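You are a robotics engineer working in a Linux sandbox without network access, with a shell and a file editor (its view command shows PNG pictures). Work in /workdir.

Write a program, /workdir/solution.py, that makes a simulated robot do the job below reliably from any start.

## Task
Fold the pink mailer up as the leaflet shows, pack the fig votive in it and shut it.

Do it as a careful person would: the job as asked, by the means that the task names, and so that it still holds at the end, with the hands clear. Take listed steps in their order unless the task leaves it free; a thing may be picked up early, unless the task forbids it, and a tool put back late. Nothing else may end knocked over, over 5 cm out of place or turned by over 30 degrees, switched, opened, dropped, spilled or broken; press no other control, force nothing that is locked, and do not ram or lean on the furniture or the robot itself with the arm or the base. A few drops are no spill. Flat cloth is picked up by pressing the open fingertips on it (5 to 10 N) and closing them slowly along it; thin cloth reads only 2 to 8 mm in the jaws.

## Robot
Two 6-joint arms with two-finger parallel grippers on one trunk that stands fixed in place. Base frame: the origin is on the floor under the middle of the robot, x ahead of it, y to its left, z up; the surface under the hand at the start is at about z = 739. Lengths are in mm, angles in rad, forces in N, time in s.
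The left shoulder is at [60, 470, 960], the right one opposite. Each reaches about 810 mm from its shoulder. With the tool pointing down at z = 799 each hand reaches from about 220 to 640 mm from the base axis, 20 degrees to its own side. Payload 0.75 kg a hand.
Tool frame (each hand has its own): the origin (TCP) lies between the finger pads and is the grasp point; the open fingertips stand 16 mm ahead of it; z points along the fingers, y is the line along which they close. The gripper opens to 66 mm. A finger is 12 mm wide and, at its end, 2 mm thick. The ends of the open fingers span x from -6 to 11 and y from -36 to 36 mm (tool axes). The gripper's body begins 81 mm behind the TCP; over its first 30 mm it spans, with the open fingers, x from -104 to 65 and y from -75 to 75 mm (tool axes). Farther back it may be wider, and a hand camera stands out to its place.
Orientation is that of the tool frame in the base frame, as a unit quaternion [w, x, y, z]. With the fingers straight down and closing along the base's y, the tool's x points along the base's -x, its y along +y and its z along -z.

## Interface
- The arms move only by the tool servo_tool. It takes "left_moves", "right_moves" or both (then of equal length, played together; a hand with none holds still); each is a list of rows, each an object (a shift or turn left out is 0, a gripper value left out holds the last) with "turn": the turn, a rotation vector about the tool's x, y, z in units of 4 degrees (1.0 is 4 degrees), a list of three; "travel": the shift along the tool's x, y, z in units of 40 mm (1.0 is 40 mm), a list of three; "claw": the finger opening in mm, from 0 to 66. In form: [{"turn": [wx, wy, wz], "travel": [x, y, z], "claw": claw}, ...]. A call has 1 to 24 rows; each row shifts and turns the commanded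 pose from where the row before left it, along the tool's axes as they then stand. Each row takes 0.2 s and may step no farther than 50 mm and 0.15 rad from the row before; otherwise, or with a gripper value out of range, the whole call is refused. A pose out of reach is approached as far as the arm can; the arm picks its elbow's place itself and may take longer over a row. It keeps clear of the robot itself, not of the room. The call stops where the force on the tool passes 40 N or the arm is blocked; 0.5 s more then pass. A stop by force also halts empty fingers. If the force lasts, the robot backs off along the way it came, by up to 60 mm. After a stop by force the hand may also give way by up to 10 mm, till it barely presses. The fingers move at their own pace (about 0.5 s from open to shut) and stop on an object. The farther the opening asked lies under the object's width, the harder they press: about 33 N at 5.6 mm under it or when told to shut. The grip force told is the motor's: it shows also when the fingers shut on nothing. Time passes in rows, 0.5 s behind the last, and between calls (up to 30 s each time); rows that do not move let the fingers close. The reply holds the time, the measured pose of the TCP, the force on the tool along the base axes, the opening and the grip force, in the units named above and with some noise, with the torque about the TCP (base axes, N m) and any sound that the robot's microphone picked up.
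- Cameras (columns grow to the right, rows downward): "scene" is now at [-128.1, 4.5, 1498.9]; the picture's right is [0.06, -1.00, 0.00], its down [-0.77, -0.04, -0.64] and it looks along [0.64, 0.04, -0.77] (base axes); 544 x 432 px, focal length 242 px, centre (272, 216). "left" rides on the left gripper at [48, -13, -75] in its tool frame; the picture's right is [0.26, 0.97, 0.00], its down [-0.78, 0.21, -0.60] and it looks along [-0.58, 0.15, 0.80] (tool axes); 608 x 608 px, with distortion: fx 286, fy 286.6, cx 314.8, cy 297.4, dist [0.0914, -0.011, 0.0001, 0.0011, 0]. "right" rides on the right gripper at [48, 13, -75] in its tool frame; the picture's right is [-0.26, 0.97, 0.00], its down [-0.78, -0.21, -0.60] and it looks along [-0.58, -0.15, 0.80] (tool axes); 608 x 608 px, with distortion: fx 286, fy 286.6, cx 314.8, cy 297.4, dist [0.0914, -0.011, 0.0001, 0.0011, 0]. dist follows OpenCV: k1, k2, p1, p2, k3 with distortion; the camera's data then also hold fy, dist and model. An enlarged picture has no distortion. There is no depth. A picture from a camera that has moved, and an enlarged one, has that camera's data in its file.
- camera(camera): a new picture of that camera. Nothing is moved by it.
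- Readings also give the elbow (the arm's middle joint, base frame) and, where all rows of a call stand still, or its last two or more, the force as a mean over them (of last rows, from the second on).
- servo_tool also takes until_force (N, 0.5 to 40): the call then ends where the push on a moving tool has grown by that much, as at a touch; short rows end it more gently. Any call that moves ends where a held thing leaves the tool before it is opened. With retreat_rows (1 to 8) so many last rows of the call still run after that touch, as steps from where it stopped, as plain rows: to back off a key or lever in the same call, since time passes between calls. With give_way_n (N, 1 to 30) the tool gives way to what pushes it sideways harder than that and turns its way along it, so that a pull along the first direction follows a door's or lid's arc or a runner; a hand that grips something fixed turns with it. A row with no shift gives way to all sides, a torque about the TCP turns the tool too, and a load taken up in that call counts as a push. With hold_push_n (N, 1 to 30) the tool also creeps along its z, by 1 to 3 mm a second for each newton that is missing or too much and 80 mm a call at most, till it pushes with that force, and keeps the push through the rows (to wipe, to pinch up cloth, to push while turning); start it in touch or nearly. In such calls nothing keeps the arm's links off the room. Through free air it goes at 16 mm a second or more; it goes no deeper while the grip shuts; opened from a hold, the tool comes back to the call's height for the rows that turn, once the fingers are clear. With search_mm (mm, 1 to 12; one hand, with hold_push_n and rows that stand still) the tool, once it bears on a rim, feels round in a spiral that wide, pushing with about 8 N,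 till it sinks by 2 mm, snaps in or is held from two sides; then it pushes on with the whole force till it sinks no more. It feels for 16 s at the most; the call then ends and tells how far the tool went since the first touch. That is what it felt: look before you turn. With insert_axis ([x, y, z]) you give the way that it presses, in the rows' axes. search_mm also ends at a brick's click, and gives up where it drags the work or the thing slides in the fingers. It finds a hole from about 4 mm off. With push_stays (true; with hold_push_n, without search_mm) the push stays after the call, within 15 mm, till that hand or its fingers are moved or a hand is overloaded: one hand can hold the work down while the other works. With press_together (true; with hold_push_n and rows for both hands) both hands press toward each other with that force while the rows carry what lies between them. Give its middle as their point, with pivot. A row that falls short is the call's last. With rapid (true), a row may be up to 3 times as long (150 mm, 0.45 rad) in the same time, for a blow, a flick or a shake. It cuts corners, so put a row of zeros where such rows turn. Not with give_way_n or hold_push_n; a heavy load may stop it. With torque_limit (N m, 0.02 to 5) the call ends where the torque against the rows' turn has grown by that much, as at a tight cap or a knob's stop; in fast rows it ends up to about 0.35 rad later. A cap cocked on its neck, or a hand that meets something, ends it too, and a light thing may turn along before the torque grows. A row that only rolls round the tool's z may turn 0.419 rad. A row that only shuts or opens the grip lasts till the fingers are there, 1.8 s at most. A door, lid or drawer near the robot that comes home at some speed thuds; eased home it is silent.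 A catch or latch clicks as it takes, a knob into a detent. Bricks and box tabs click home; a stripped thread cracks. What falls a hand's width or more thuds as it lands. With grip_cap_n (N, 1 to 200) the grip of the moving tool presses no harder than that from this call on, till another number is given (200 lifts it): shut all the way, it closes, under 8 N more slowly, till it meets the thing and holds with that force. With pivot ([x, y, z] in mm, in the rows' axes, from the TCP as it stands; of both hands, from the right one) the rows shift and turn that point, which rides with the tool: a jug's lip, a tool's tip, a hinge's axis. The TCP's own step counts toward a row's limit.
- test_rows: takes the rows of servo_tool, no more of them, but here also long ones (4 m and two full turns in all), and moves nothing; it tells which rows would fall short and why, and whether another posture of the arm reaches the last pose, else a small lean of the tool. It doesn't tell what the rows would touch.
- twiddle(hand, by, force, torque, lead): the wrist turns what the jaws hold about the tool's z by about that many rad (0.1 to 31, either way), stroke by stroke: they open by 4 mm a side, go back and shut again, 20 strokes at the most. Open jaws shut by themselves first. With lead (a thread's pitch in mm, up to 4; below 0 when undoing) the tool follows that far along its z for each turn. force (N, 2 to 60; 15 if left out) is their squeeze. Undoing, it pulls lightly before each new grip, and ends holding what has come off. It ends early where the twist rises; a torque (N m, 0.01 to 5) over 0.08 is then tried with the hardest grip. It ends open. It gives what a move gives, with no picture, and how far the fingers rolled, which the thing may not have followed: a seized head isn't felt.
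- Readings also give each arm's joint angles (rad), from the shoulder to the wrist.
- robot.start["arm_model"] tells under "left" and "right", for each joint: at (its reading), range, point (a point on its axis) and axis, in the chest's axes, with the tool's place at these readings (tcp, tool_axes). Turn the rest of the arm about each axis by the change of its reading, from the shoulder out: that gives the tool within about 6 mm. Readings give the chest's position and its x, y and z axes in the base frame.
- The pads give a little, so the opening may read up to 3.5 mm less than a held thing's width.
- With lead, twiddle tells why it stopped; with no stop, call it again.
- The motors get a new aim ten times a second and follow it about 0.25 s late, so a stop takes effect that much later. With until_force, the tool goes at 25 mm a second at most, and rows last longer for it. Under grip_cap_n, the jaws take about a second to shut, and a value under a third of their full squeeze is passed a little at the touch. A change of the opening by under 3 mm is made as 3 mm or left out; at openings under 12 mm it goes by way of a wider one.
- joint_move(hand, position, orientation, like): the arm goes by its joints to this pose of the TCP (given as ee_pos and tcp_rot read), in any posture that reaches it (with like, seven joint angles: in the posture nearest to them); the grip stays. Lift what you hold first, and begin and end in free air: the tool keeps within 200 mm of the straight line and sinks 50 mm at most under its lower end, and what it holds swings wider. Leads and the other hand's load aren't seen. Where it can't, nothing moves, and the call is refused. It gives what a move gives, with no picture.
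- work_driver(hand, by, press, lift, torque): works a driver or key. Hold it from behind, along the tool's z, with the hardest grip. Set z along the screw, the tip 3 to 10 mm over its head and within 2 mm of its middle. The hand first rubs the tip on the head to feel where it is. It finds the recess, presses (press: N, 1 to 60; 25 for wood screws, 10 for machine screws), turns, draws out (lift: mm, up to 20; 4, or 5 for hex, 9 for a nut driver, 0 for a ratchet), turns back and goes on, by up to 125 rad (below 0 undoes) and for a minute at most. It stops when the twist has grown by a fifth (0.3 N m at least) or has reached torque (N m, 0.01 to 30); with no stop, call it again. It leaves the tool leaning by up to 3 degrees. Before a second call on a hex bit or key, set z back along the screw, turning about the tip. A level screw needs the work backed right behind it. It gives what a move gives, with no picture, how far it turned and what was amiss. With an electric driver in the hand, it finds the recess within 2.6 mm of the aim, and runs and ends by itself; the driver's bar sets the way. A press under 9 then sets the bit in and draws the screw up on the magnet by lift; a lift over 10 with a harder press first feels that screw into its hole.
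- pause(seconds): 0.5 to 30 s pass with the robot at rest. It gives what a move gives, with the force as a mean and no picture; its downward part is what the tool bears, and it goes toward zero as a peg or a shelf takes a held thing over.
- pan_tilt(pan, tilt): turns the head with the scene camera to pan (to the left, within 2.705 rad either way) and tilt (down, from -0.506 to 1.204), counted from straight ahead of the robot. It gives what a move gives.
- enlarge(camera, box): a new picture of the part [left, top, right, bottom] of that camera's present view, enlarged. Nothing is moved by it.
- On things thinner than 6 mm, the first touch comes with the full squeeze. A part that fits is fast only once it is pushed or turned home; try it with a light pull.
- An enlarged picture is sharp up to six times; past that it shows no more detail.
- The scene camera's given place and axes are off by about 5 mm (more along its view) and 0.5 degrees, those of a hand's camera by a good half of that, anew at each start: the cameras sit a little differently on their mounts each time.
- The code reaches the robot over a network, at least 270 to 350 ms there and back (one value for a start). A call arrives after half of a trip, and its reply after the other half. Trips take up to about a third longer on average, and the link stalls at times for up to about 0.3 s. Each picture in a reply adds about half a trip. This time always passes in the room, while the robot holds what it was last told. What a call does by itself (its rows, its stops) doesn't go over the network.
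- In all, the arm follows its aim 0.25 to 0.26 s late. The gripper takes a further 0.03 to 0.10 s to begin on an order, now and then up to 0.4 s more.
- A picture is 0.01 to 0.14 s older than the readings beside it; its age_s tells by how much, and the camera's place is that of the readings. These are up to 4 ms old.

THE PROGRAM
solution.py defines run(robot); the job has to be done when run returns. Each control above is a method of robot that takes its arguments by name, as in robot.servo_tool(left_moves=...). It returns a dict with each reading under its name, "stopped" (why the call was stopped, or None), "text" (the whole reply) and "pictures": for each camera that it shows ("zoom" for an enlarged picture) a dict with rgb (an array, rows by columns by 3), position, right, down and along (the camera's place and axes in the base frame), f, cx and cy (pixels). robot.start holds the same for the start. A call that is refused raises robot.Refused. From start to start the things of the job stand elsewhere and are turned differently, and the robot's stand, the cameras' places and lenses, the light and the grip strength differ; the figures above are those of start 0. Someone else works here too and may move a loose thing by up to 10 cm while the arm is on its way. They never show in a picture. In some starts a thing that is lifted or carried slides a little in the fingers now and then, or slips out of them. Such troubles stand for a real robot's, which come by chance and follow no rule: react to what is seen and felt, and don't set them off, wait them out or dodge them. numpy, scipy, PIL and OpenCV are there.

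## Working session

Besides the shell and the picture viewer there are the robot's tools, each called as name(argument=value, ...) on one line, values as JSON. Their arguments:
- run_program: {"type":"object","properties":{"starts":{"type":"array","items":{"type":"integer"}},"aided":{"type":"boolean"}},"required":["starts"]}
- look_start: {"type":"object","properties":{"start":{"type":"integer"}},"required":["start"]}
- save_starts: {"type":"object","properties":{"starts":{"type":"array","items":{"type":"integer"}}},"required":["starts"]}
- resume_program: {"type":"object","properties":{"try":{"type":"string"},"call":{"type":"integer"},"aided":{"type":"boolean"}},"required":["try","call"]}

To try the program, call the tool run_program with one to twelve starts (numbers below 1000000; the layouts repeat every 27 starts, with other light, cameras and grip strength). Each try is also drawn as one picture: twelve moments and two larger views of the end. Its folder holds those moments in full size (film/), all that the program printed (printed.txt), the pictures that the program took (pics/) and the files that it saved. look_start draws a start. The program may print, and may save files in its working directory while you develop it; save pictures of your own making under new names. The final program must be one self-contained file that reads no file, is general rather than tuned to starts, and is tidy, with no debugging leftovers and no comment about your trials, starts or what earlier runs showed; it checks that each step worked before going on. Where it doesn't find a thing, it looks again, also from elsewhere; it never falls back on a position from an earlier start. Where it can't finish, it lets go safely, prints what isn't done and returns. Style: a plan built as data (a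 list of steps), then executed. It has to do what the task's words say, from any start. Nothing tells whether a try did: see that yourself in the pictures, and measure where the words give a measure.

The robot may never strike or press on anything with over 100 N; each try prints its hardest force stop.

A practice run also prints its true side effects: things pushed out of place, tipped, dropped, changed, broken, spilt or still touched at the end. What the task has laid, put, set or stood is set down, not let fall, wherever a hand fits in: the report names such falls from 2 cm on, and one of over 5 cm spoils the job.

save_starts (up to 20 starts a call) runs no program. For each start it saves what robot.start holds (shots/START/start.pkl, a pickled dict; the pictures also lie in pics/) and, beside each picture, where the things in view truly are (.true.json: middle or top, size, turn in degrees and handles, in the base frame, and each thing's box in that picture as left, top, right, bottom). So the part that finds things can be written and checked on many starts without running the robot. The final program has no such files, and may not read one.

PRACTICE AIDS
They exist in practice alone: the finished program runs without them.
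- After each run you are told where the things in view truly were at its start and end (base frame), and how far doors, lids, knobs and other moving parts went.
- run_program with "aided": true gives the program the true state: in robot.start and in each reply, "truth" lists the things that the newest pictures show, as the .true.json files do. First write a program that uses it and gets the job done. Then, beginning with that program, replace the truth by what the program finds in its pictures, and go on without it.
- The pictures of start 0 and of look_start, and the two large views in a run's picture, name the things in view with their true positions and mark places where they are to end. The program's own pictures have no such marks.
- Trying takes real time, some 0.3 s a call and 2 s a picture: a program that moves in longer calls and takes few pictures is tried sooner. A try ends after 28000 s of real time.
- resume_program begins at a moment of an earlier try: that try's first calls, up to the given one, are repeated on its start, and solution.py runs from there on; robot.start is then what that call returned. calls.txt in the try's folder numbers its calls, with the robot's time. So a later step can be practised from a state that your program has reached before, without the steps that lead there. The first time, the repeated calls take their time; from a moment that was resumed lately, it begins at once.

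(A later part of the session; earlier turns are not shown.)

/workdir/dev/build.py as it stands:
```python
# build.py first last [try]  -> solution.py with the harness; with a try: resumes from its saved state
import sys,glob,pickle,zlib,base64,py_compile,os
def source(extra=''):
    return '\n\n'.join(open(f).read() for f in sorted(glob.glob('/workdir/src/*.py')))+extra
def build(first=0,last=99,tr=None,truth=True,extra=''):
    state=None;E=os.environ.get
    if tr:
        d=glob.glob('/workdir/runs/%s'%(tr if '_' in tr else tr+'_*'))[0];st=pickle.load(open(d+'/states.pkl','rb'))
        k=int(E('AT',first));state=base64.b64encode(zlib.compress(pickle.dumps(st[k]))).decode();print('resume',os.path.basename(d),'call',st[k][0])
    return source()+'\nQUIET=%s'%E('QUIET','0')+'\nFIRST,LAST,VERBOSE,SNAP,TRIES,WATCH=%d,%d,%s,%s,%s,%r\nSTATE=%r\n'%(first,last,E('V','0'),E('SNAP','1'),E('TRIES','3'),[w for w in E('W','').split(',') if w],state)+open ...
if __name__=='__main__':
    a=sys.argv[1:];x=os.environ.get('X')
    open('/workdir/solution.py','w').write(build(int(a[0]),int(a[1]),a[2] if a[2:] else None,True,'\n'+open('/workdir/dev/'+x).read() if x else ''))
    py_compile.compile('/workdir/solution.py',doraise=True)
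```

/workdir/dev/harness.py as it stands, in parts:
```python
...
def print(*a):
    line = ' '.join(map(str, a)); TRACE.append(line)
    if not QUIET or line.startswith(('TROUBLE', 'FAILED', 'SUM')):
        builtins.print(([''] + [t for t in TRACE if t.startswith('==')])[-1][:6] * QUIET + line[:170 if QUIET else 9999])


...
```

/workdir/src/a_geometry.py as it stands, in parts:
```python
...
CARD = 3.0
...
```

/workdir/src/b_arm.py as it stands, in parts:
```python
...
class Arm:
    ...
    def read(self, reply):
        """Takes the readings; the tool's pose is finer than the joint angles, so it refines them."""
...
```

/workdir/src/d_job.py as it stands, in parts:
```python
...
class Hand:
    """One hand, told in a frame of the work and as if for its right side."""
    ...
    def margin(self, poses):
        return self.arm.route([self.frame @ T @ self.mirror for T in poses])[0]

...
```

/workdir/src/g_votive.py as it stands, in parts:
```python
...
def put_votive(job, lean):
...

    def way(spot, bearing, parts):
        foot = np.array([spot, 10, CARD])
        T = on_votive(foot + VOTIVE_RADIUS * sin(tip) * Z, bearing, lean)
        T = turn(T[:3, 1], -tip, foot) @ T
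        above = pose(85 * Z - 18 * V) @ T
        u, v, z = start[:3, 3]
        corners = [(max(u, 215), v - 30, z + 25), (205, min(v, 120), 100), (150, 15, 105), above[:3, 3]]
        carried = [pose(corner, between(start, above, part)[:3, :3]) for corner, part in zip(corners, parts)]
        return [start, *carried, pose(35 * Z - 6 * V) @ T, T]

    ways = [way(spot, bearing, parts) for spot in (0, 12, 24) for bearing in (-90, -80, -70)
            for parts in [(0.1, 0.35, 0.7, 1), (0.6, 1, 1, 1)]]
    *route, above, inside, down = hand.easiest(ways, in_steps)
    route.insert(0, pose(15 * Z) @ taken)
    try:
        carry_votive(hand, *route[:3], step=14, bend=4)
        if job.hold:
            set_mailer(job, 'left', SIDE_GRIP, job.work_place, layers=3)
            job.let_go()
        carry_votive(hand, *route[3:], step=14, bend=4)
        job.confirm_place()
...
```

```bash
cd /workdir; cat dev/final.py; cat dev/dry2.py; cat src/p_plan.py
```

```text
# writes the finished solution.py: the sources without the development lines
import re,ast,py_compile
from build import source
lines=[l for l in source().split('\n') if not re.match(r'\s*say\(',l)]
text='\n'.join(lines).replace('except Failed as trouble:\n            if attempt','except Failed:\n            if attempt')
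text=re.sub(r'\n{4,}','\n\n\n',text).rstrip()+'\n'
assert 'say(' not in text and 'truth' not in text
open('/workdir/solution.py','w').write(text);py_compile.compile('/workdir/solution.py',doraise=True)
tree=ast.parse(text)
loads={n.id for n in ast.walk(tree) if isinstance(n,ast.Name) and isinstance(n.ctx,ast.Load)}|{n.attr for n in ast.walk(tree) if isinstance(n,ast.Attribute) and isinstance(n.ctx,ast.Load)}
for n in ast.walk(tree):
    if isinstance(n,(ast.FunctionDef,ast.ClassDef)) and n.name not in loads and n.name not in('run','__init__'): print('unused def',n.name)
    if isinstance(n,ast.FunctionDef):
        l={m.id for m in ast.walk(n) if isinstance(m,ast.Name) and isinstance(m.ctx,ast.Load)}
        u={m.id for m in ast.walk(n) if isinstance(m,ast.Name) and isinstance(m.ctx,ast.Store)}|{a.arg for a in n.args.args}
        if u-l-{'_','self'}: print(n.name,'unused',u-l-{'_','self'})
    if isinstance(n,ast.Attribute) and isinstance(n.ctx,ast.Store) and n.attr not in loads: print('unused attr',n.attr)
for n in tree.body:
    for m in ast.walk(n) if isinstance(n,ast.Assign) else []:
        if isinstance(m,ast.Name) and isinstance(m.ctx,ast.Store) and m.id not in loads: print('unused global',m.id)
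print(len(text.split('\n')),'lines, longest',max(map(len,text.split('\n'))))
# kinematic dry run with clearance checks: dry2.py first last starts...
import sys,pickle,os,json
from build import build
a=sys.argv[1:];x=os.environ.get('X')
exec(build(0,int(a[1]),None,True,'\n'+open('/workdir/dev/'+x).read() if x else ''));DRY=True
exec(open('/workdir/dev/col.py').read())
W0=None
class Dry:
    class Refused(Exception): pass
    def __init__(s,n):
        s.start=pickle.load(open(f'/workdir/shots/{n}/start.pkl','rb'));s.K={h:Linkage(s.start,h) for h in SIGN}
        s.start['truth']=[t for c in('scene','left','right') for t in json.load(open(f'/workdir/shots/{n}/pics/000_{c}.true.json'))['things']]
        s.W=true_state(s.start['truth'])[0]
        s.q={h:np.array(s.start[h+'_joint angles'])[JOINTS] for h in s.K};s.T={h:tool_pose(s.start,h) for h in s.K};s.g={h:66 for h in s.K};s.t=0;s.n=0;s.step='';s.bad={};s.job=None;s.k=0
    def rep(s):
        r={'heard':'click','stopped':None,'text':'','pictures':{},'t':s.t};s.n+=1
        for h in s.K:
            T=s.K[h].forward(s.q[h]);x,y,z,w=Rotation.from_matrix(T[:3,:3]).as_quat()
            r.update({h+'_ee_pos':T[:3,3].tolist(),h+'_tcp_rot':[w,x,y,z],h+'_joint angles':np.insert(s.q[h],2,0).tolist(),h+'_wrist_force':[0,0,0],h+'_finger_gap':max(s.g[h],2),h+'_grasp_force':0})
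        return r
    def note(s,k,d):
        b=s.bad.setdefault(s.step,{});b[k]=min(b.get(k,1e9),d)
    def servo_tool(s,**k):
        n=max(len(k.get(h+'_moves',[])) for h in s.K)
        for i in range(n):
            for h in s.K:
                if h+'_moves' not in k: continue
                row=k[h+'_moves'][i];s.T[h]=s.T[h]@pose(np.array(row['travel'])*40,spun(np.array(row['turn'])*np.radians(4)));s.g[h]=row['claw']
                q,e=s.K[h].inverse(s.T[h],s.q[h])
                if abs(q-s.q[h]).max()>0.4: s.note(h[0]+' jump',-abs(q-s.q[h]).max()*100)
                if abs(q[4])<0.2: s.note(h[0]+' singular',abs(q[4])*100)
                if e>2: s.note(h[0]+' unreachable',-e)
                m=np.minimum(q-s.K[h].range[:,0],s.K[h].range[:,1]-q)
                if m.min()<.08: s.note(h[0]+' limit%d'%m.argmin(),m.min()*100)
                s.q[h]=q
                g=trunk_gap(s.T[h],h)
                if g<8: s.note(h[0]+' cmd trunk',g)
            S=np.outer([-130,-165,-200],Z);g=norm(moved(s.T['left'],S)[:,None]-moved(s.T['right'],S),axis=2).min()
            if g<160: s.note('wrists',g)
            s.t+=.2
        return s.rep()
    def joint_move(s,hand,position,orientation,like):
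        q0,q1=s.q[hand],np.array(like)[JOINTS];arm=s.job.rig.arms[hand] if s.job else None
        if os.environ.get('Q') and s.step and names.index(s.step)>=int(a[0]): print(s.step,hand,q0.round(1),q1.round(1))
        for p in span(0,1,.05):
            q=q0+(q1-q0)*p
            if arm and s.step:
                w=arm.wanted;arm.wanted=q;check(arm,'~');arm.wanted=w
                g=trunk_gap(s.K[hand].forward(q),hand)
                if g<8: s.note(hand[0]+' swing trunk',g)
        s.q[hand]=q1;s.T[hand]=s.K[hand].forward(q1);s.t+=3;return s.rep()
    def pause(s,seconds): s.t+=seconds;return s.rep()
    def __getattr__(s,n): return lambda **k:s.rep()
def fig_of(start):
    return ([t for t in start['truth'] if t['name']=='fig votive']+[{'centre':[612,-125,768],'yaw':-37}])[0]
def scenery(W):
    pts=[(u,287+z*.35,z) for u in range(-135,291,15) for z in range(0,286,15)]
    out={'leaflet':np.array(pts,float),'basket':np.array([(u,405,z) for u in range(-490,-209,20) for z in range(0,241,20)]+[(-210,v,z) for v in range(405,600,20) for z in range(0,241,20)],float)}
    out={k:moved(W,v) for k,v in out.items()};t=fig_of(D.start);F=pose([*t['centre'][:2],741],spun(Z*np.radians(t['yaw'])))
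    out['votives']=moved(F,[(26*cos(a),26*sin(a)+k,z) for a in range(0,360,30) for k in(-85,0,85) for z in(25,44)]+[(u,v,9) for u in range(-50,51,20) for v in range(-140,141,20)])
    return out
_order=Arm.order
def order(arm,aim,q=None):
    out=_order(arm,aim,q);D.k+=1
    if D.k%2==0: check(arm)
    return out
def check(arm,sw=''):
    d=D;job=d.job
    if job is not None and d.step and names.index(d.step)>=int(a[0]):
        H={h:(b.tip(b.wanted),max(b.aim.claw,3)) for h,b in job.rig.arms.items()}
        key=np.r_[H['left'][0][:3].ravel(),H['right'][0][:3].ravel()]
        if abs(key-getattr(order,'key',0)).max()>.03:
            order.key=key
            for k,v in clear(H,job.box,job.angles,swing=sw and arm.hand):
                if 'fing' not in k or k[0]=='L' or os.environ.get('FING') or (sw and k[0]==arm.hand[0]): d.note(sw+k,v)
            for n,p in scenery(d.W).items():
                if n=='votives' and 'votive' in d.step: p=p[(norm(p[:,:2]-fig_of(D.start)['centre'][:2],axis=1)>28)&(p[:,2]>755)]
                for k,v in hand_parts(arm.hand,H[arm.hand][1]).items():
                    g=sd(moved(H[arm.hand][0],v),p)
                    if g<20: d.note(sw+'%s %s/%s'%(arm.hand[0],k,n),g)
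Arm.order=order
_init=Arm.__init__
def init(s,*k): _init(s,*k);s.lag[:]=0;s.lag_doubt[:]=0
Arm.__init__=init;Arm.learn=lambda s,b:None
PLAN=[p._replace(text='%d %s'%(i,p[0])) for i,p in enumerate(PLAN)];names=[p[0] for p in PLAN]
Job.look=lambda s,*k:None;Job.confirm_place=lambda s,*k,**w:(s.box,{**s.angles,**{p:40 for p in k}});Hand.confirm_pinch=lambda s,*k,**w:None;holds_votive=lambda h:True
def find_votives(job):
    t=([t for t in D.start['truth'] if t['name']=='fig votive']+[{'centre':[612,-125,768],'yaw':-37}])[0];c=np.array([*t['centre'][:2],750.]);d=85*np.array([-sin(t['yaw']),cos(t['yaw']),0])
    if getattr(job,'took',0): return [job.box[:3,3]]
    return [c,c+d,c-d]
def sight_votive(job,near): job.took=1;return near
_vg=votive_grasp
def votive_grasp(*k): r=_vg(*k);print("  grasp",np.round(r));return r
for n in [] if a[2:]==['-'] else a[2:] or [0,1,2,5,7,8]:
    D=Dry(int(n));dev_run(D);print('start',n,D.W[:2,3],D.n,'calls',round(D.t),'s')
    for st,b in D.bad.items():
        if st and names.index(st)>=int(a[0]): print('   ',st+':','; '.join('%s %d'%kv for kv in b.items()))
# ---------------------------------------------------------------- the plan

# A step: what it is called, its action, how the mailer is held for it, and the angles that must be seen at its end.
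Step = namedtuple('Step', 'text action hold ends', defaults=(None, {}))
HEELED, EAR, SIDE = Hold(hold_to_heel, 'left', set_down), Hold(hold_ear, 'right', Hand.release), Hold(hold_side, 'left', Hand.release)
FRONT = {name: Hold(hold_front, name, Hand.release) for name in SIGN}
TUCK = {name: Hold(hold_tuck, name, leave_tuck) for name in SIGN}

PLAN = [
    Step('find the blank', find_blank),
    Step('gauge the left arm', partial(gauge_arm, name='left')),
    Step('gauge the right arm', partial(gauge_arm, name='right')),
    Step('settle the frame', settle_frame),
    Step('choose where to work', choose_work_place),
    Step('lift the front wall', lift_front_wall, ends={'front wall': (38, 100)}),
    Step('set the front wall', set_front_wall, ends={'front wall': (82, 100)}),
    Step('raise the back wall', raise_back_wall, HEELED, {'back wall': (73, 100), 'lid': (-50, -12)}),
    *[Step(f'fold the {side} {wall} ear', partial(fold_ear, side=side, wall=wall), FRONT[OTHER[side]],
           {f'{side} {wall} ear': (70, 108)}) for side in ('right', 'left') for wall in ('back', 'front')],
    *[Step(f'raise the {side} outer wall', partial(raise_outer_wall, side=side), FRONT[OTHER[side]],
           {f'{side} outer wall': (30, 64)}) for side in ('left', 'right')],
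    Step('lock the left inner wall', partial(lock_inner_wall, side='left'), EAR),
    Step('lock the right inner wall', partial(lock_inner_wall, side='right'), SIDE),
    Step('pack the fig votive', pack_votive, SIDE),
    Step('crease the tuck flap', crease_tuck, TUCK['left'], {'tuck flap': (45, 80)}),
    *[Step(f'fold the {side} wing', partial(fold_wing, side=side), TUCK[OTHER[side]], {f'{side} lid wing': (72, 115)})
      for side in ('right', 'left')],
    Step('draw the lid forward', draw_lid, TUCK['right'], {'lid': (-12, 40)}),
    Step('shut the lid', shut_lid, ends={'lid': (85, 97)}),
]


def is_done(job, step):
    """Looks at the mailer and tells whether it stands as the step ought to leave it."""
    job.look(*step.ends)
    return all(low <= job.angles[panel] <= high for panel, (low, high) in step.ends.items())


def carry_out(job, step, tries=4):
    """Does a step; where that fails, takes the hands off, looks how things stand and begins the step anew."""
    for attempt in range(1, tries + 1):
        try:
            if attempt > 1:
                job.back_off()
                if job.box is not None and is_done(job, step) and step.ends:
                    return
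            job.take_hold(step.hold)
            step.action(job)
            job.angles.update({panel: np.mean(limits) for panel, limits in step.ends.items()})
            if is_done(job, step):
                return
            raise Failed('the card does not stand as it should')
        except Failed as trouble:
            say(job, f'TROUBLE {trouble}', trouble=1)
            if attempt == tries:
                raise


def run(robot):
    job = Job(robot)
    for number, step in enumerate(PLAN):
        try:
            carry_out(job, step)
        except (Failed, robot.Refused) as trouble:
            print(f'Could not {step.text}: {trouble}. Not done:', '; '.join(later.text for later in PLAN[number:]))
            with suppress(Failed, robot.Refused):
                job.back_off()
            return
    print('The mailer is folded, packed and shut.')
```

```bash
cd /workdir/dev; cat col.py; ls ../shots; time FING=1 python dry2.py 16 16 1 4 2>&1 | tail -20
```

```text
# clearance checks between hands, card, table and trunk
from scipy.spatial import ConvexHull
def _box(x,y,z): return np.array([(a,b,c) for a in x for b in y for c in z],float)
def hand_parts(hand,gap):
    P={};m=-SIGN[hand]
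    for s in (-1,1):
        t=75;a=_box([-1.1,8.5],[gap/2,gap/2+2],[16]);b=_box([-1.1-.342*t,8.5+.226*t],[gap/2+.09*t,gap/2+2+.36*t],[16-t])
        P['fing%+d'%s]=np.vstack([a,b,_box([-20,20],[gap/2+5,gap/2+35],[-81]),_box([-20,20],[gap/2+35],[-58])])*[1,s,1]
    P['rail']=_box([-20,20],[-75,75],[-81,-100]);P['body']=_box([-30,30],[-35,35],[-95,-200])
    P['cam']=np.vstack([_box([35],[-36,10],[-86]),_box([65],[-36,10],[-64]),_box([50],[-36,10],[-108]),_box([80],[-36,10],[-86])])*[1,m,1]
    P['dummy']=np.vstack([_box([-63,-111],[-22,22],[-96,-134]),_box([-20],[-22,22],[-96,-134])])
    return {k:v-TIP[:3,3] for k,v in P.items()}
def surf(Vx,step=7):
    H=ConvexHull(Vx);out=[]
    for s in H.simplices:
        a,b,c=Vx[s];n=int(max(norm(a-b),norm(a-c),norm(b-c))/step)+1
        out+=[a+(b-a)*i/n+(c-a)*j/n for i in range(n+1) for j in range(n+1-i)]
    return np.unique(np.round(out,1),axis=0)
_pp={}
def panel_pts(n):
    if n not in _pp:
        o=PANELS[n].outline;_pp[n]=surf(np.vstack([o+[0,0,1.5],o-[0,0,1.5]]),5)
    return _pp[n]
def sd(Vx,pts):
    E=ConvexHull(Vx).equations;return (pts@E[:,:3].T+E[:,3]).max(1).min()
BALLS=np.array([[0,35,10,66],[0,-35,10,66],[6,39,-41,83],[6,-39,-41,83],[9,-34,-93,103],[-28,64,-38,54],[-28,-64,-38,54],[3,37,-15,74],[3,-37,-15,74],[4,-17,-111,62.]])
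def trunk_gap(T,h):
    W=moved(T,BALLS[:,:3]*[1,-SIGN[h],1]);return (np.hypot(np.maximum(W[:,0]-121,0),np.maximum(W[:,2]-801,0))-BALLS[:,3]).min()
def clear(hands,B,angles,lim=8,z0=741,swing=None):
    """hands: {hand:(tip pose in base,gap)}"""
    out=[];PL=folded(angles);H={h:{k:moved(T,v) for k,v in hand_parts(h,g).items()} for h,(T,g) in hands.items()}
    for h in H:
        g=trunk_gap(hands[h][0]@inv(TIP),h)
        if g<lim: out.append((h[0]+' trunk',g))
        for k,v in H[h].items():
            if k[0]!='f' and v[:,2].min()-z0<lim: out.append((h[0]+' %s/table'%k,v[:,2].min()-z0))
            for n in PANELS:
                p=moved(B@PL[n],panel_pts(n))
                if norm(p.mean(0)-v.mean(0))>200: continue
                d=sd(v,p)
                if d<(15 if swing==h else lim if k[0]!='f' else -2.5): out.append((h[0]+' %s/%s'%(k,n),d))
    if len(H)==2:
        for k,v in H['left'].items():
            p=None
            for j,w in H['right'].items():
                if norm(v.mean(0)-w.mean(0))>190: continue
                p=surf(v,10) if p is None else p;d=sd(w,p)
                if d<lim+7: out.append(('L%s/R%s'%(k,j),d))
    return out
0
1
10
11
12
13
14
15
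16
17
18
19
2
20
21
22
23
24
25
26
3
4
5
6
7
8
9
  work [360.  78.]
  grasp [   0. -160.   36.]
start 1 [392. 124.] 220 calls 435 s
    16 pack the fig votive: r fing-1/votives 17; r cam/votives 16; r fing-1/right wall top -3; r fing-1/right inner wall -4
  work [350.  17.]
  grasp [   0. -109.   24.]
start 4 [392.  53.] 221 calls 436 s
    16 pack the fig votive: r fing-1/right wall top -5; r fing-1/right inner wall -6
real	0m19.207s
user	0m19.304s
sys	0m0.100s
```

```bash
cd /workdir; cat src/a_geometry.py src/d_job.py
```

```text
"""Folds the pink mailer, packs the fig votive in it and shuts it.

The mailer's frame has its origin under the middle of its floor, u to the right, v toward the lid and z up.
Moves for one side are written for the right side and mirrored for the left.
Lengths are in mm, forces in N, couples in N m, and angles in degrees except for the arms' joints.
"""
import copy
import re
from collections import namedtuple
from contextlib import suppress
from functools import partial

import cv2
import numpy as np
from scipy.ndimage import map_coordinates
from scipy.spatial.transform import Rotation


class Failed(Exception):
    """A step could not be done."""


# ---------------------------------------------------------------- geometry

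U, V, Z = np.eye(3)
NONE = np.zeros(3)
SIGN = {'left': -1, 'right': 1}
OTHER = {'left': 'right', 'right': 'left'}
inv, norm = np.linalg.inv, np.linalg.norm


def sin(degrees):
    return np.sin(np.radians(degrees))


def cos(degrees):
    return np.cos(np.radians(degrees))


def unit(vector):
    return np.asarray(vector, float) / norm(vector)


def pose(position=NONE, axes=np.eye(3)):
    T = np.eye(4)
    T[:3, :3], T[:3, 3] = axes, position
    return T


def spun(vector):
    """The rotation matrix of a rotation vector (rad)."""
    return cv2.Rodrigues(np.array(vector, float))[0]


def spin_of(axes):
    """The rotation vector (rad) of a rotation matrix."""
    return Rotation.from_matrix(axes).as_rotvec()


def turn(axis, degrees, point=NONE):
    """The motion that turns about an axis through a point."""
    R = spun(unit(axis) * np.radians(degrees))
    return pose(point - R @ point, R)


def moved(T, points):
    return np.asarray(points, float) @ T[:3, :3].T + T[:3, 3]


def between(A, B, part):
    return pose(A[:3, 3] + (B[:3, 3] - A[:3, 3]) * part, A[:3, :3] @ spun(spin_of(A[:3, :3].T @ B[:3, :3]) * part))


def in_steps(poses, steps=4):
    """The poses, with further ones evenly between them."""
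    return poses[:1] + [between(A, B, (k + 1) / steps) for A, B in zip(poses, poses[1:]) for k in range(steps)]


def apart(A, B):
    """The distance (mm) and the angle (rad) between two poses."""
    return norm(A[:3, 3] - B[:3, 3]), norm(spin_of(A[:3, :3].T @ B[:3, :3]))


def hand_at(position, along, camera, point=NONE):
    """The pose with the fingers pointing `along`, the camera on the side `camera`, and `point` of the tip at `position`."""
    z = unit(along)
    y = unit(np.cross(z, camera))
    R = np.column_stack([np.cross(y, z), y, z])
    return pose(position - R @ point, R)


def span(first, last, step):
    """Evenly spaced values from first to last, both included, no farther apart than step."""
    return np.linspace(first, last, int(np.ceil(abs(last - first) / step)) + 1)


# ---------------------------------------------------------------- the mailer

CARD = 3.0
WALL_V, WALL_RISE, LID_V, TUCK_V = 56.5, 58.2, 115.7, 225.4
EAR_U, WING_U, OUTER_U, TOP_U, INNER_U, END_U = 84.9, 77.1, 88.3, 147.4, 154.1, 212.0
Panel = namedtuple('Panel', 'parent point axis outline')


def die_cut():
    """The panels of the flat blank, parents first: the crease that joins each to its parent, and its outline."""
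    def whole(half):
        return half + [(-u, v) for u, v in half[::-1]]

    def panel(parent, u, v, axis, outline):
        points = np.array([(*corner, CARD / 2) for corner in outline])
        counterclockwise = np.cross(points, np.roll(points, -1, axis=0))[:, 2].sum() > 0
        return Panel(parent, np.array([u, v, CARD / 2]), axis, points if counterclockwise else points[::-1])

    rim = WALL_V + WALL_RISE
    ear = [(EAR_U, 59.5), (133.5, 59.5), (137, 63), (137, 98), (112, 112.5), (EAR_U, 114)]
    wing = [(WING_U, 118), (90, 119), (103, 128), (127, 163), (127, 201), (WING_U, 218)]
    panels = {
        'floor': panel(None, 0, 0, U, whole([(OUTER_U, -WALL_V), (OUTER_U, WALL_V)])),
        'front wall': panel('floor', 0, -WALL_V, -U, whole([(EAR_U, -rim), (EAR_U, -WALL_V)])),
        'back wall': panel('floor', 0, WALL_V, U, whole([(EAR_U, WALL_V), (EAR_U, LID_V)])),
        'lid': panel('back wall', 0, LID_V, U, whole([(WING_U, LID_V), (WING_U, TUCK_V)])),
        'tuck flap': panel('lid', 0, TUCK_V, U, whole([(73, TUCK_V), (73, 258), (70, 268), (62, 276), (52, 278)])),
    }
    for side, s in SIGN.items():
        for name, parent, u, outline in [
                ('front ear', 'front wall', EAR_U, [(u, -v) for u, v in ear]),
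                ('back ear', 'back wall', EAR_U, ear),
                ('lid wing', 'lid', WING_U, wing),
                ('outer wall', 'floor', OUTER_U, [(OUTER_U, -58), (TOP_U, -58), (TOP_U, 58), (OUTER_U, 58)]),
                ('wall top', f'{side} outer wall', TOP_U, [(TOP_U, -54), (INNER_U, -54), (INNER_U, 54), (TOP_U, 54)]),
                ('inner wall', f'{side} wall top', INNER_U, [(INNER_U, -54), (END_U, -51), (END_U, 51), (INNER_U, 54)])]:
            panels[f'{side} {name}'] = panel(parent, s * u, 0, -s * V, [(s * a, b) for a, b in outline])
    return panels


PANELS = die_cut()


def folded(angles):
    """Where each panel is, as a motion from its place in the flat blank."""
    places = {}
    for name, panel in PANELS.items():
        places[name] = places.get(panel.parent, np.eye(4)) @ turn(panel.axis, angles.get(name, 0), panel.point)
    return places


# ---------------------------------------------------------------- the job

TABLE = 741                                             # roughly; the pictures settle it
PARKED = hand_at([340, -380, 1020], [0.1, 0.1, -1], [-0.5, -0.8, 0])
RESTING = [8, 8, 0.1, 0.05, 0.05, 3]                    # how far off the pose of a mailer on the table may be
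# A way to hold the mailer while it is worked on: how the hand takes hold, which hand, and how it lets go.
Hold = namedtuple('Hold', 'take hand leave')


class Moved(Failed):
    """A thing is no longer where the hand was sent to."""


class Hand:
    """One hand, told in a frame of the work and as if for its right side."""

    def __init__(self, job, name, frame, side=None):
        self.job, self.rig, self.name, self.arm = job, job.rig, name, job.rig.arms[name]
        self.side = SIGN[side or name]
        self.frame = frame @ np.diag([self.side, 1, 1, 1])
        self.mirror = np.diag([1, self.side, 1, 1])

    def placed(self, aims):
        R = self.frame[:3, :3]
        return [Aim(self.frame @ aim.pose @ self.mirror, aim.claw, R @ aim.force, self.mirror[:3, :3] @ aim.point,
                    self.side * R @ aim.couple) for aim in aims]

    def tip(self):
        return inv(self.frame) @ self.arm.tip() @ self.mirror

    def aimed(self):
        return inv(self.frame) @ self.arm.aim.pose @ self.mirror

    def move(self, *aims, **pace):
        self.rig.move({self.name: self.placed(aims)}, **pace)

    def glide(self, *aims, **pace):
        self.rig.glide(self.name, self.placed(aims), **pace)

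    def swing(self, aim, *then):
        return self.rig.swing(self.name, *self.placed([aim]), self.placed(then))

    def jaws(self, claw, rows=3, **options):
        self.rig.send({self.name: [self.arm.order(self.arm.aim._replace(claw=claw))] * rows}, **options)

    def pinch(self, layers=1, **options):
        self.jaws(0, **{'grip_cap_n': 200, **options})
        self.confirm_pinch(layers)

    def confirm_pinch(self, layers=1):
        if self.arm.gap > layers * CARD + 2:
            self.jaws(0, rows=5)
        if not 0.8 < self.arm.gap < layers * CARD + 2:
            raise Failed(f'the {self.name} hand does not hold the card')

    def margin(self, poses):
        return self.arm.route([self.frame @ T @ self.mirror for T in poses])[0]

    def easiest(self, choices, poses_of):
        """The choice whose poses the arm follows with the most margin."""
        return max(choices, key=lambda choice: self.margin(poses_of(choice)))

    def approach(self, T, claw, back, then=()):
        """Brings the hand to `back` mm short of a pose, in a posture from which it can go on through `then`."""
        if not any(self.swing(Aim(backed(T, back + more), claw), Aim(T), *map(Aim, then)) for more in (0, 40, 90)):
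            raise Failed(f'the {self.name} hand finds no way to its work')

    def reach(self, T, claw, back=80, then=(), within=1.5):
        """Brings the hand to a pose at the mailer, the last part along its fingers, once the mailer is seen to be still there."""
        self.approach(T, claw, back, then)
        self.glide(Aim(backed(T, min(back, 30))))
        if not self.job.hold:
            self.job.confirm_place()
        self.glide(Aim(T), step=12, within=within)

    def leave(self, back=80):
        self.glide(Aim(backed(self.aimed(), back)))

    def release(self):
        self.move(Aim(self.aimed(), 26), rest=2)
        self.leave(70)


def backed(T, distance):
    return T @ pose(-distance * Z)


def together(*ways, **pace):
    """Moves two hands at once; each way is a hand and its aims."""
    ways[0][0].rig.move({hand.name: hand.placed(aims) for hand, aims in ways}, **pace)


def crease_moment(degrees, length=170):
    """The moment (N m) that it takes to bend a fresh crease of this length so far."""
    return np.sign(degrees) * 0.12 * np.radians(min(1.4 * abs(degrees), 0.42 * abs(degrees) + 22)) * length / 170


def level(box, z):
    return pose([*box[:2, 3], z], spun(Z * np.arctan2(box[1, 0], box[0, 0])))


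class Job:
    """What is known of the work: the mailer's frame and the angles of its creases, and which hand holds it how."""

    def __init__(self, robot):
        self.rig = Rig(robot)
        self.box = self.first_place = self.work_place = None
        self.angles, self.fixed = dict.fromkeys(PANELS, 0.0), set()
        self.hold, self.grip = None, None
        self.overview, self.correction = None, np.eye(4)

    def hand(self, name, side=None):
        return Hand(self, name, self.box, side)

    def place(self, panel, **changed):
        return folded({**self.angles, **{name.replace('_', ' '): angle for name, angle in changed.items()}})[panel]

    def outlines(self):
        """Points along the edges of all panels as they stand."""
        return np.vstack([moved(T, SLABS[name].points[::7]) for name, T in folded(self.angles).items()])

    def place_ahead(self, x, yaw, axis, offset, lowest=0):
        """A place for the mailer at this x and yaw that lies by `offset` along an axis of the blank from where that lay."""
        y = min(range(lowest, 120), key=lambda y: abs(moved(inv(self.first_place), [x, y, 0]) @ axis - offset))
        return pose([x, y, self.box[2, 3]], spun(Z * np.radians(yaw)))

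    def park(self, name):
        mirror = np.diag([1, SIGN[name], 1, 1])
        arm, T = self.rig.arms[name], mirror @ PARKED @ mirror
        if apart(arm.tip(), T)[0] > 40 and not any(self.rig.swing(name, Aim(pose(up * Z) @ T)) for up in (0, 50)):
            raise Failed(f'the {name} hand finds no way aside')

    def take_hold(self, hold):
        """Has the mailer held as told, or not at all."""
        if hold != self.hold:
            hold.take(self, hold.hand) if hold else self.let_go()
            self.hold = hold

    def let_go(self):
        if self.hold:
            hold, self.hold = self.hold, None
            hold.leave(self.hand(hold.hand))
            self.park(hold.hand)
            self.look()

    def withdraw(self, name):
        """Opens a hand where it has got to, draws it away along its fingers and parks it."""
        hand = Hand(self, name, np.eye(4), 'right')
        hand.arm.slacken()
        if hand.tip()[2, 3] < TABLE + 240:
            hand.jaws(min(max(hand.arm.gap + 12, 26), 66), grip_cap_n=200)
            lifted = pose(5 * Z) @ hand.aimed()
            hand.glide(Aim(lifted), Aim(backed(lifted, 70)), step=10)
        self.park(name)

    def back_off(self):
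        """Takes both hands off the work, the one that holds it last."""
        hold, self.hold = self.hold, None
        for name in sorted(SIGN, key=lambda name: bool(hold) and name == hold.hand):
            if hold and name == hold.hand:
                self.rig.arms[name].slacken()
                hold.leave(self.hand(name))
                self.park(name)
            self.withdraw(name)

    def turn_head(self, pan, tilt):
        self.rig.take(self.rig.robot.pan_tilt(pan=pan, tilt=tilt))
        self.overview = View(self.rig.robot.camera(camera='scene')['pictures']['scene'], self.correction)

    def close_up(self, points, margin):
        """An enlarged picture from the head that shows the points with so many mm round them."""
        pixels, size = self.overview.pixels(points), np.array(self.overview.pink.shape[1::-1])
        margin *= self.overview.focal[0] / norm(np.mean(points, axis=0) - self.overview.camera[:3, 3])
        half = size * np.clip(((np.ptp(pixels, axis=0) / 2 + margin) / size).max(), 1 / 12, 1 / 2)
        middle = np.clip((pixels.min(0) + pixels.max(0)) / 2, half, size - half)
        box = np.round([*middle - half, *middle + half]).astype(int).tolist()
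        return View(self.rig.robot.enlarge(camera='scene', box=box)['pictures']['zoom'], self.correction)

    def hand_view(self, name):
        self.rig.wait(0.5)
        view = View(self.rig.robot.camera(camera=name)['pictures'][name])
        view.camera = self.rig.arms[name].camera()
        return view

    def side_view(self, box):
        """A picture from the right hand, from behind the box's side."""
        hand = Hand(self, 'right', box)
        vantages = [pose(60 * Z) @ turn(Z, bearing) @ turn(V, 60) @ hand_at(150 * Z, -Z, -U) for bearing in (35, 25, 15, 0)]
        hand.approach(max(vantages, key=lambda T: hand.margin([T]) > 0.1), 66, 0)
        view = self.hand_view('right')
        self.park('right')
        return view

    def measure(self, box, changed, view=None):
        """The mailer's pose near `box` and its angles in a new picture, or None if it does not show there."""
        view, angles = view or self.close_up(moved(box, self.outlines()), 30), dict(self.angles)
        for searching in (False, True):
            box = search_place(view, box, angles, 30, 10) if searching else box
            box = fit_mailer(view, box, angles, RESTING, self.slack(angles), (12, 8, 5))[0]
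            for panel in changed:
                angles[panel] = search_crease(view, box, angles, panel)
            box, angles = fit_mailer(view, box, angles, RESTING, self.slack(angles), (6, 4, 3, 2))
            count, share = share_seen(view, box, angles)
            say(self, f'seen {count} {share:.2f}', seen=(box, angles))
            if count > 100 and share > 0.72:
                return level(box, self.box[2, 3]), angles

    def slack(self, angles):
        """By how many degrees each crease that is bent and free may have changed."""
        return {name: 4 for name in PANELS if abs(angles[name]) > 8 and name not in self.fixed}

    def look(self, *changed):
        """Measures the mailer, and seeks the creases `changed` over their whole range; looks wider if it is gone.

        From the head, a lid that leans forward has the outline of a shut one, so that is looked at from the side."""
        found = self.measure(self.box, changed)
        for reach, twist in ((130, 70), (220, 180)):
            if not found:
                view = self.close_up(moved(self.box, self.outlines()), reach)
                found = self.measure(search_place(view, self.box, self.angles, reach, twist), changed)
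        if found and 'lid' in changed and found[1]['lid'] > 28:
            found = self.measure(found[0], changed, self.side_view(found[0]))
        if not found:
            raise Failed('the mailer is not to be seen as it ought to stand')
        self.box, self.angles = found

    def confirm_place(self, *changed, within=5):
        """Makes sure that the mailer is still where the hands take it to be; gives its pose and angles."""
        found = self.measure(self.box, changed)
        if not found or any(np.greater(apart(found[0], self.box), (within, within / 80))):
            raise Moved('the mailer has been moved')
        return found
```

```bash
cd /workdir/dev; cp ../src/g_votive.py /tmp/g_bak.py
cat > x_marg.py <<'E'
_ea=Hand.easiest
def easiest(s,ch,po):
    r=_ea(s,ch,po)
    if isinstance(ch,list) and len(ch)==18: print('  margins',[round(s.margin(po(c)),2) for c in ch])
    return r
Hand.easiest=easiest
E
for n in 0 1 2 3 4 5 6 7 8 9 10; do (X=x_marg.py FING=1 python dry2.py 16 16 $n > /tmp/d$n.txt 2>&1 &) ; sleep 0.5; done; sleep 100; for n in 0 1 2 3 4 5 6 7 8 9 10; do cat /tmp/d$n.txt; done; nproc
```

```text
  work [350.  17.]
  grasp [   0. -105.   24.]
  margins [np.float64(0.32), np.float64(0.38), np.float64(0.32), np.float64(0.39), np.float64(0.32), np.float64(0.39), np.float64(0.32), np.float64(0.39), np.float64(0.33), np.float64(0.39), np.float64(0.32), np.float64(0.4), np.float64(0.33), np.float64(0.39), np.float64(0.33), np.float64(0.39), np.float64(0.32), np.float64(0.4)]
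start 0 [392.  53.] 221 calls 436 s
  work [360.  78.]
  grasp [   0. -160.   36.]
  margins [np.float64(0.09), np.float64(0.1), np.float64(0.32), np.float64(0.33), np.float64(0.28), np.float64(0.28), np.float64(0.24), np.float64(0.25), np.float64(0.33), np.float64(0.41), np.float64(0.28), np.float64(0.28), np.float64(0.37), np.float64(0.38), np.float64(0.33), np.float64(0.41), np.float64(0.29), np.float64(0.29)]
start 1 [392. 124.] 220 calls 435 s
    16 pack the fig votive: r fing-1/votives 17; r cam/votives 16; r fing-1/right wall top -3; r fing-1/right inner wall -4
  work [350.  18.]
  grasp [ 40. -97.  24.]
  margins [np.float64(0.32), np.float64(0.39), np.float64(0.32), np.float64(0.39), np.float64(0.32), np.float64(0.4), np.float64(0.32), np.float64(0.39), np.float64(0.32), np.float64(0.4), np.float64(0.32), np.float64(0.4), np.float64(0.32), np.float64(0.39), np.float64(0.32), np.float64(0.4), np.float64(0.32), np.float64(0.4)]
start 2 [322. 124.] 229 calls 445 s
    16 pack the fig votive: l fing-1/left inner wall -6; l fing-1/left back ear -5; l fing-1/left outer wall -3; l fing-1/left wall top -7; ~l fing-1/left inner wall -3; ~l fing+1/left outer wall -2; l fing+1/left outer wall -6; l fing+1/left back ear -4; l fing+1/left wall top -5; l fing+1/left inner wall -4; r fing-1/right wall top -5; r fing-1/right inner wall -6
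  work [360.  78.]
  grasp [   0. -102.   24.]
  margins [np.float64(-0.07), np.float64(-0.06), np.float64(0.15), np.float64(0.16), np.float64(0.3), np.float64(0.31), np.float64(0.13), np.float64(0.14), np.float64(0.3), np.float64(0.31), np.float64(0.4), np.float64(0.41), np.float64(0.28), np.float64(0.29), np.float64(0.4), np.float64(0.4), np.float64(0.4), np.float64(0.41)]
start 3 [392. 124.] 220 calls 435 s
  work [350.  17.]
  grasp [   0. -109.   24.]
  margins [np.float64(0.33), np.float64(0.39), np.float64(0.33), np.float64(0.39), np.float64(0.33), np.float64(0.4), np.float64(0.34), np.float64(0.39), np.float64(0.33), np.float64(0.4), np.float64(0.33), np.float64(0.4), np.float64(0.34), np.float64(0.4), np.float64(0.34), np.float64(0.4), np.float64(0.33), np.float64(0.4)]
start 4 [392.  53.] 221 calls 436 s
    16 pack the fig votive: r fing-1/right wall top -5; r fing-1/right inner wall -6
  work [350.  17.]
  grasp [   0. -104.   24.]
  margins [np.float64(0.32), np.float64(0.39), np.float64(0.32), np.float64(0.39), np.float64(0.32), np.float64(0.4), np.float64(0.32), np.float64(0.39), np.float64(0.33), np.float64(0.39), np.float64(0.32), np.float64(0.4), np.float64(0.33), np.float64(0.39), np.float64(0.33), np.float64(0.4), np.float64(0.32), np.float64(0.4)]
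start 5 [357.  88.] 221 calls 436 s
  work [350.  18.]
  grasp [  0. -99.  24.]
  margins [np.float64(0.32), np.float64(0.39), np.float64(0.33), np.float64(0.4), np.float64(0.32), np.float64(0.4), np.float64(0.33), np.float64(0.4), np.float64(0.33), np.float64(0.4), np.float64(0.33), np.float64(0.41), np.float64(0.33), np.float64(0.4), np.float64(0.33), np.float64(0.4), np.float64(0.33), np.float64(0.41)]
start 6 [322. 124.] 221 calls 438 s
    16 pack the fig votive: r fing+1/votives 15; r fing-1/right wall top -5; r fing-1/right inner wall -6
  work [360.  78.]
  grasp [ 100. -154.   32.]
  margins [np.float64(0.07), np.float64(0.08), np.float64(0.3), np.float64(0.3), np.float64(0.33), np.float64(0.37), np.float64(0.23), np.float64(0.24), np.float64(0.36), np.float64(0.43), np.float64(0.33), np.float64(0.37), np.float64(0.36), np.float64(0.37), np.float64(0.36), np.float64(0.43), np.float64(0.33), np.float64(0.37)]
start 7 [357. 159.] 228 calls 446 s
    16 pack the fig votive: l fing-1/left inner wall -3; l fing-1/left outer wall -6; l fing-1/left wall top -6; ~l fing-1/left inner wall -3; ~l fing+1/left outer wall -2; l fing+1/left outer wall -4; r cam/votives 14; l fing+1/left back ear -3; l fing+1/left wall top -7; l fing+1/left inner wall -6; r fing-1/right outer wall -2; r fing-1/right wall top -7; r fing-1/right inner wall -7
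  work [360.  78.]
  grasp [   0. -147.   36.]
  margins [np.float64(0.07), np.float64(0.08), np.float64(0.2), np.float64(0.31), np.float64(0.17), np.float64(0.27), np.float64(0.22), np.float64(0.23), np.float64(0.21), np.float64(0.38), np.float64(0.18), np.float64(0.27), np.float64(0.24), np.float64(0.36), np.float64(0.21), np.float64(0.38), np.float64(0.18), np.float64(0.27)]
start 8 [428.  88.] 220 calls 435 s
    16 pack the fig votive: r cam/votives 9; r fing-1/right outer wall -3; r fing-1/right wall top -7; r fing-1/right inner wall -8
  work [350.  17.]
  grasp [  0. -99.  24.]
  margins [np.float64(0.31), np.float64(0.34), np.float64(0.31), np.float64(0.35), np.float64(0.31), np.float64(0.35), np.float64(0.31), np.float64(0.35), np.float64(0.31), np.float64(0.35), np.float64(0.31), np.float64(0.35), np.float64(0.31), np.float64(0.35), np.float64(0.31), np.float64(0.35), np.float64(0.31), np.float64(0.36)]
start 9 [357.  88.] 221 calls 436 s
  work [350.  17.]
  grasp [   0. -118.   24.]
  margins [np.float64(0.34), np.float64(0.4), np.float64(0.34), np.float64(0.4), np.float64(0.34), np.float64(0.4), np.float64(0.35), np.float64(0.4), np.float64(0.34), np.float64(0.4), np.float64(0.34), np.float64(0.41), np.float64(0.35), np.float64(0.4), np.float64(0.34), np.float64(0.4), np.float64(0.34), np.float64(0.41)]
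start 10 [392.  53.] 221 calls 436 s
2
```

```bash
cd /workdir; python - <<'E'
p='src/g_votive.py';s=open(p).read()
s=s.replace("""    def way(spot, bearing, parts):
        foot = np.array([spot, 10, CARD])
""","""    def way(bearing, parts):
        foot = np.array([0, 10, CARD])
""")
s=s.replace("""    ways = [way(spot, bearing, parts) for spot in (0, 12, 24) for bearing in (-90, -80, -70)
            for parts in [(0.1, 0.35, 0.7, 1), (0.6, 1, 1, 1)]]
""","""    ways = [way(bearing, parts) for bearing in (-90, -80, -70) for parts in [(0.1, 0.35, 0.7, 1), (0.6, 1, 1, 1)]]
""")
open(p,'w').write(s)
E
cd dev; sed -i 's/len(ch)==18/len(ch)==6/; s/round(s.margin(po(c)),2)/float(round(s.margin(po(c)),2))/' x_marg.py
(X=x_marg.py FING=1 python dry2.py 16 16 0 1 2 3 4 5 > /tmp/da.txt 2>&1 &); X=x_marg.py FING=1 python dry2.py 16 16 6 7 8 9 10 11 > /tmp/db.txt 2>&1; sleep 5; cat /tmp/da.txt /tmp/db.txt | sed 's/l fing[^;]*;//g'
```

```text
  work [350.  17.]
  grasp [   0. -105.   24.]
  margins [0.32, 0.38, 0.32, 0.39, 0.32, 0.39]
start 0 [392.  53.] 221 calls 437 s
  work [360.  78.]
  grasp [   0. -160.   36.]
  margins [0.09, 0.1, 0.32, 0.33, 0.28, 0.28]
start 1 [392. 124.] 220 calls 436 s
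    16 pack the fig votive: r fing-1/votives 17; r cam/votives 16
  work [350.  18.]
  grasp [ 40. -97.  24.]
  margins [0.32, 0.39, 0.32, 0.39, 0.32, 0.4]
start 2 [322. 124.] 229 calls 445 s
    16 pack the fig votive:     ~ ~    l fing+1/left inner wall -4
  work [360.  78.]
  grasp [   0. -102.   24.]
  margins [-0.07, -0.06, 0.15, 0.16, 0.3, 0.31]
start 3 [392. 124.] 220 calls 436 s
  work [350.  17.]
  grasp [   0. -109.   24.]
  margins [0.33, 0.39, 0.33, 0.39, 0.33, 0.4]
start 4 [392.  53.] 221 calls 437 s
  work [350.  17.]
  grasp [   0. -104.   24.]
  margins [0.32, 0.39, 0.32, 0.39, 0.32, 0.4]
start 5 [357.  88.] 221 calls 437 s
  work [350.  18.]
  grasp [  0. -99.  24.]
  margins [0.32, 0.39, 0.33, 0.4, 0.32, 0.4]
start 6 [322. 124.] 221 calls 438 s
    16 pack the fig votive: r fing+1/votives 15
  work [360.  78.]
  grasp [ 100. -154.   32.]
  margins [0.07, 0.08, 0.3, 0.3, 0.33, 0.37]
start 7 [357. 159.] 228 calls 447 s
    16 pack the fig votive:    ~ ~  r cam/votives 14;   l fing+1/left inner wall -6
  work [360.  78.]
  grasp [   0. -147.   36.]
  margins [0.07, 0.08, 0.2, 0.31, 0.17, 0.27]
start 8 [428.  88.] 220 calls 436 s
    16 pack the fig votive: r cam/votives 9
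  work [350.  17.]
  grasp [  0. -99.  24.]
  margins [0.31, 0.34, 0.31, 0.35, 0.31, 0.35]
start 9 [357.  88.] 221 calls 437 s
  work [350.  17.]
  grasp [   0. -118.   24.]
  margins [0.34, 0.4, 0.34, 0.4, 0.34, 0.4]
start 10 [392.  53.] 221 calls 437 s
  work [360.  78.]
  grasp [ 100. -154.   32.]
  margins [0.07, 0.08, 0.3, 0.3, 0.33, 0.37]
start 11 [357. 159.] 228 calls 447 s
    16 pack the fig votive:    ~ ~  r cam/votives 14;   l fing+1/left inner wall -6
```

```bash
cd /workdir; grep -n "def way" -A12 src/g_votive.py; cd dev; python final.py; ls ../runs | tail -3
```

```text
131:    def way(bearing, parts):
132-        foot = np.array([0, 10, CARD])
133-        T = on_votive(foot + VOTIVE_RADIUS * sin(tip) * Z, bearing, lean)
134-        T = turn(T[:3, 1], -tip, foot) @ T
135-        above = pose(85 * Z - 18 * V) @ T
136-        u, v, z = start[:3, 3]
137-        corners = [(max(u, 215), v - 30, z + 25), (205, min(v, 120), 100), (150, 15, 105), above[:3, 3]]
138-        carried = [pose(corner, between(start, above, part)[:3, :3]) for corner, part in zip(corners, parts)]
139-        return [start, *carried, pose(35 * Z - 6 * V) @ T, T]
140-
141-    ways = [way(bearing, parts) for bearing in (-90, -80, -70) for parts in [(0.1, 0.35, 0.7, 1), (0.6, 1, 1, 1)]]
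142-    *route, above, inside, down = hand.easiest(ways, in_steps)
143-    route.insert(0, pose(15 * Z) @ taken)
1619 lines, longest 135
075_start116
076_start116
077_start117
```

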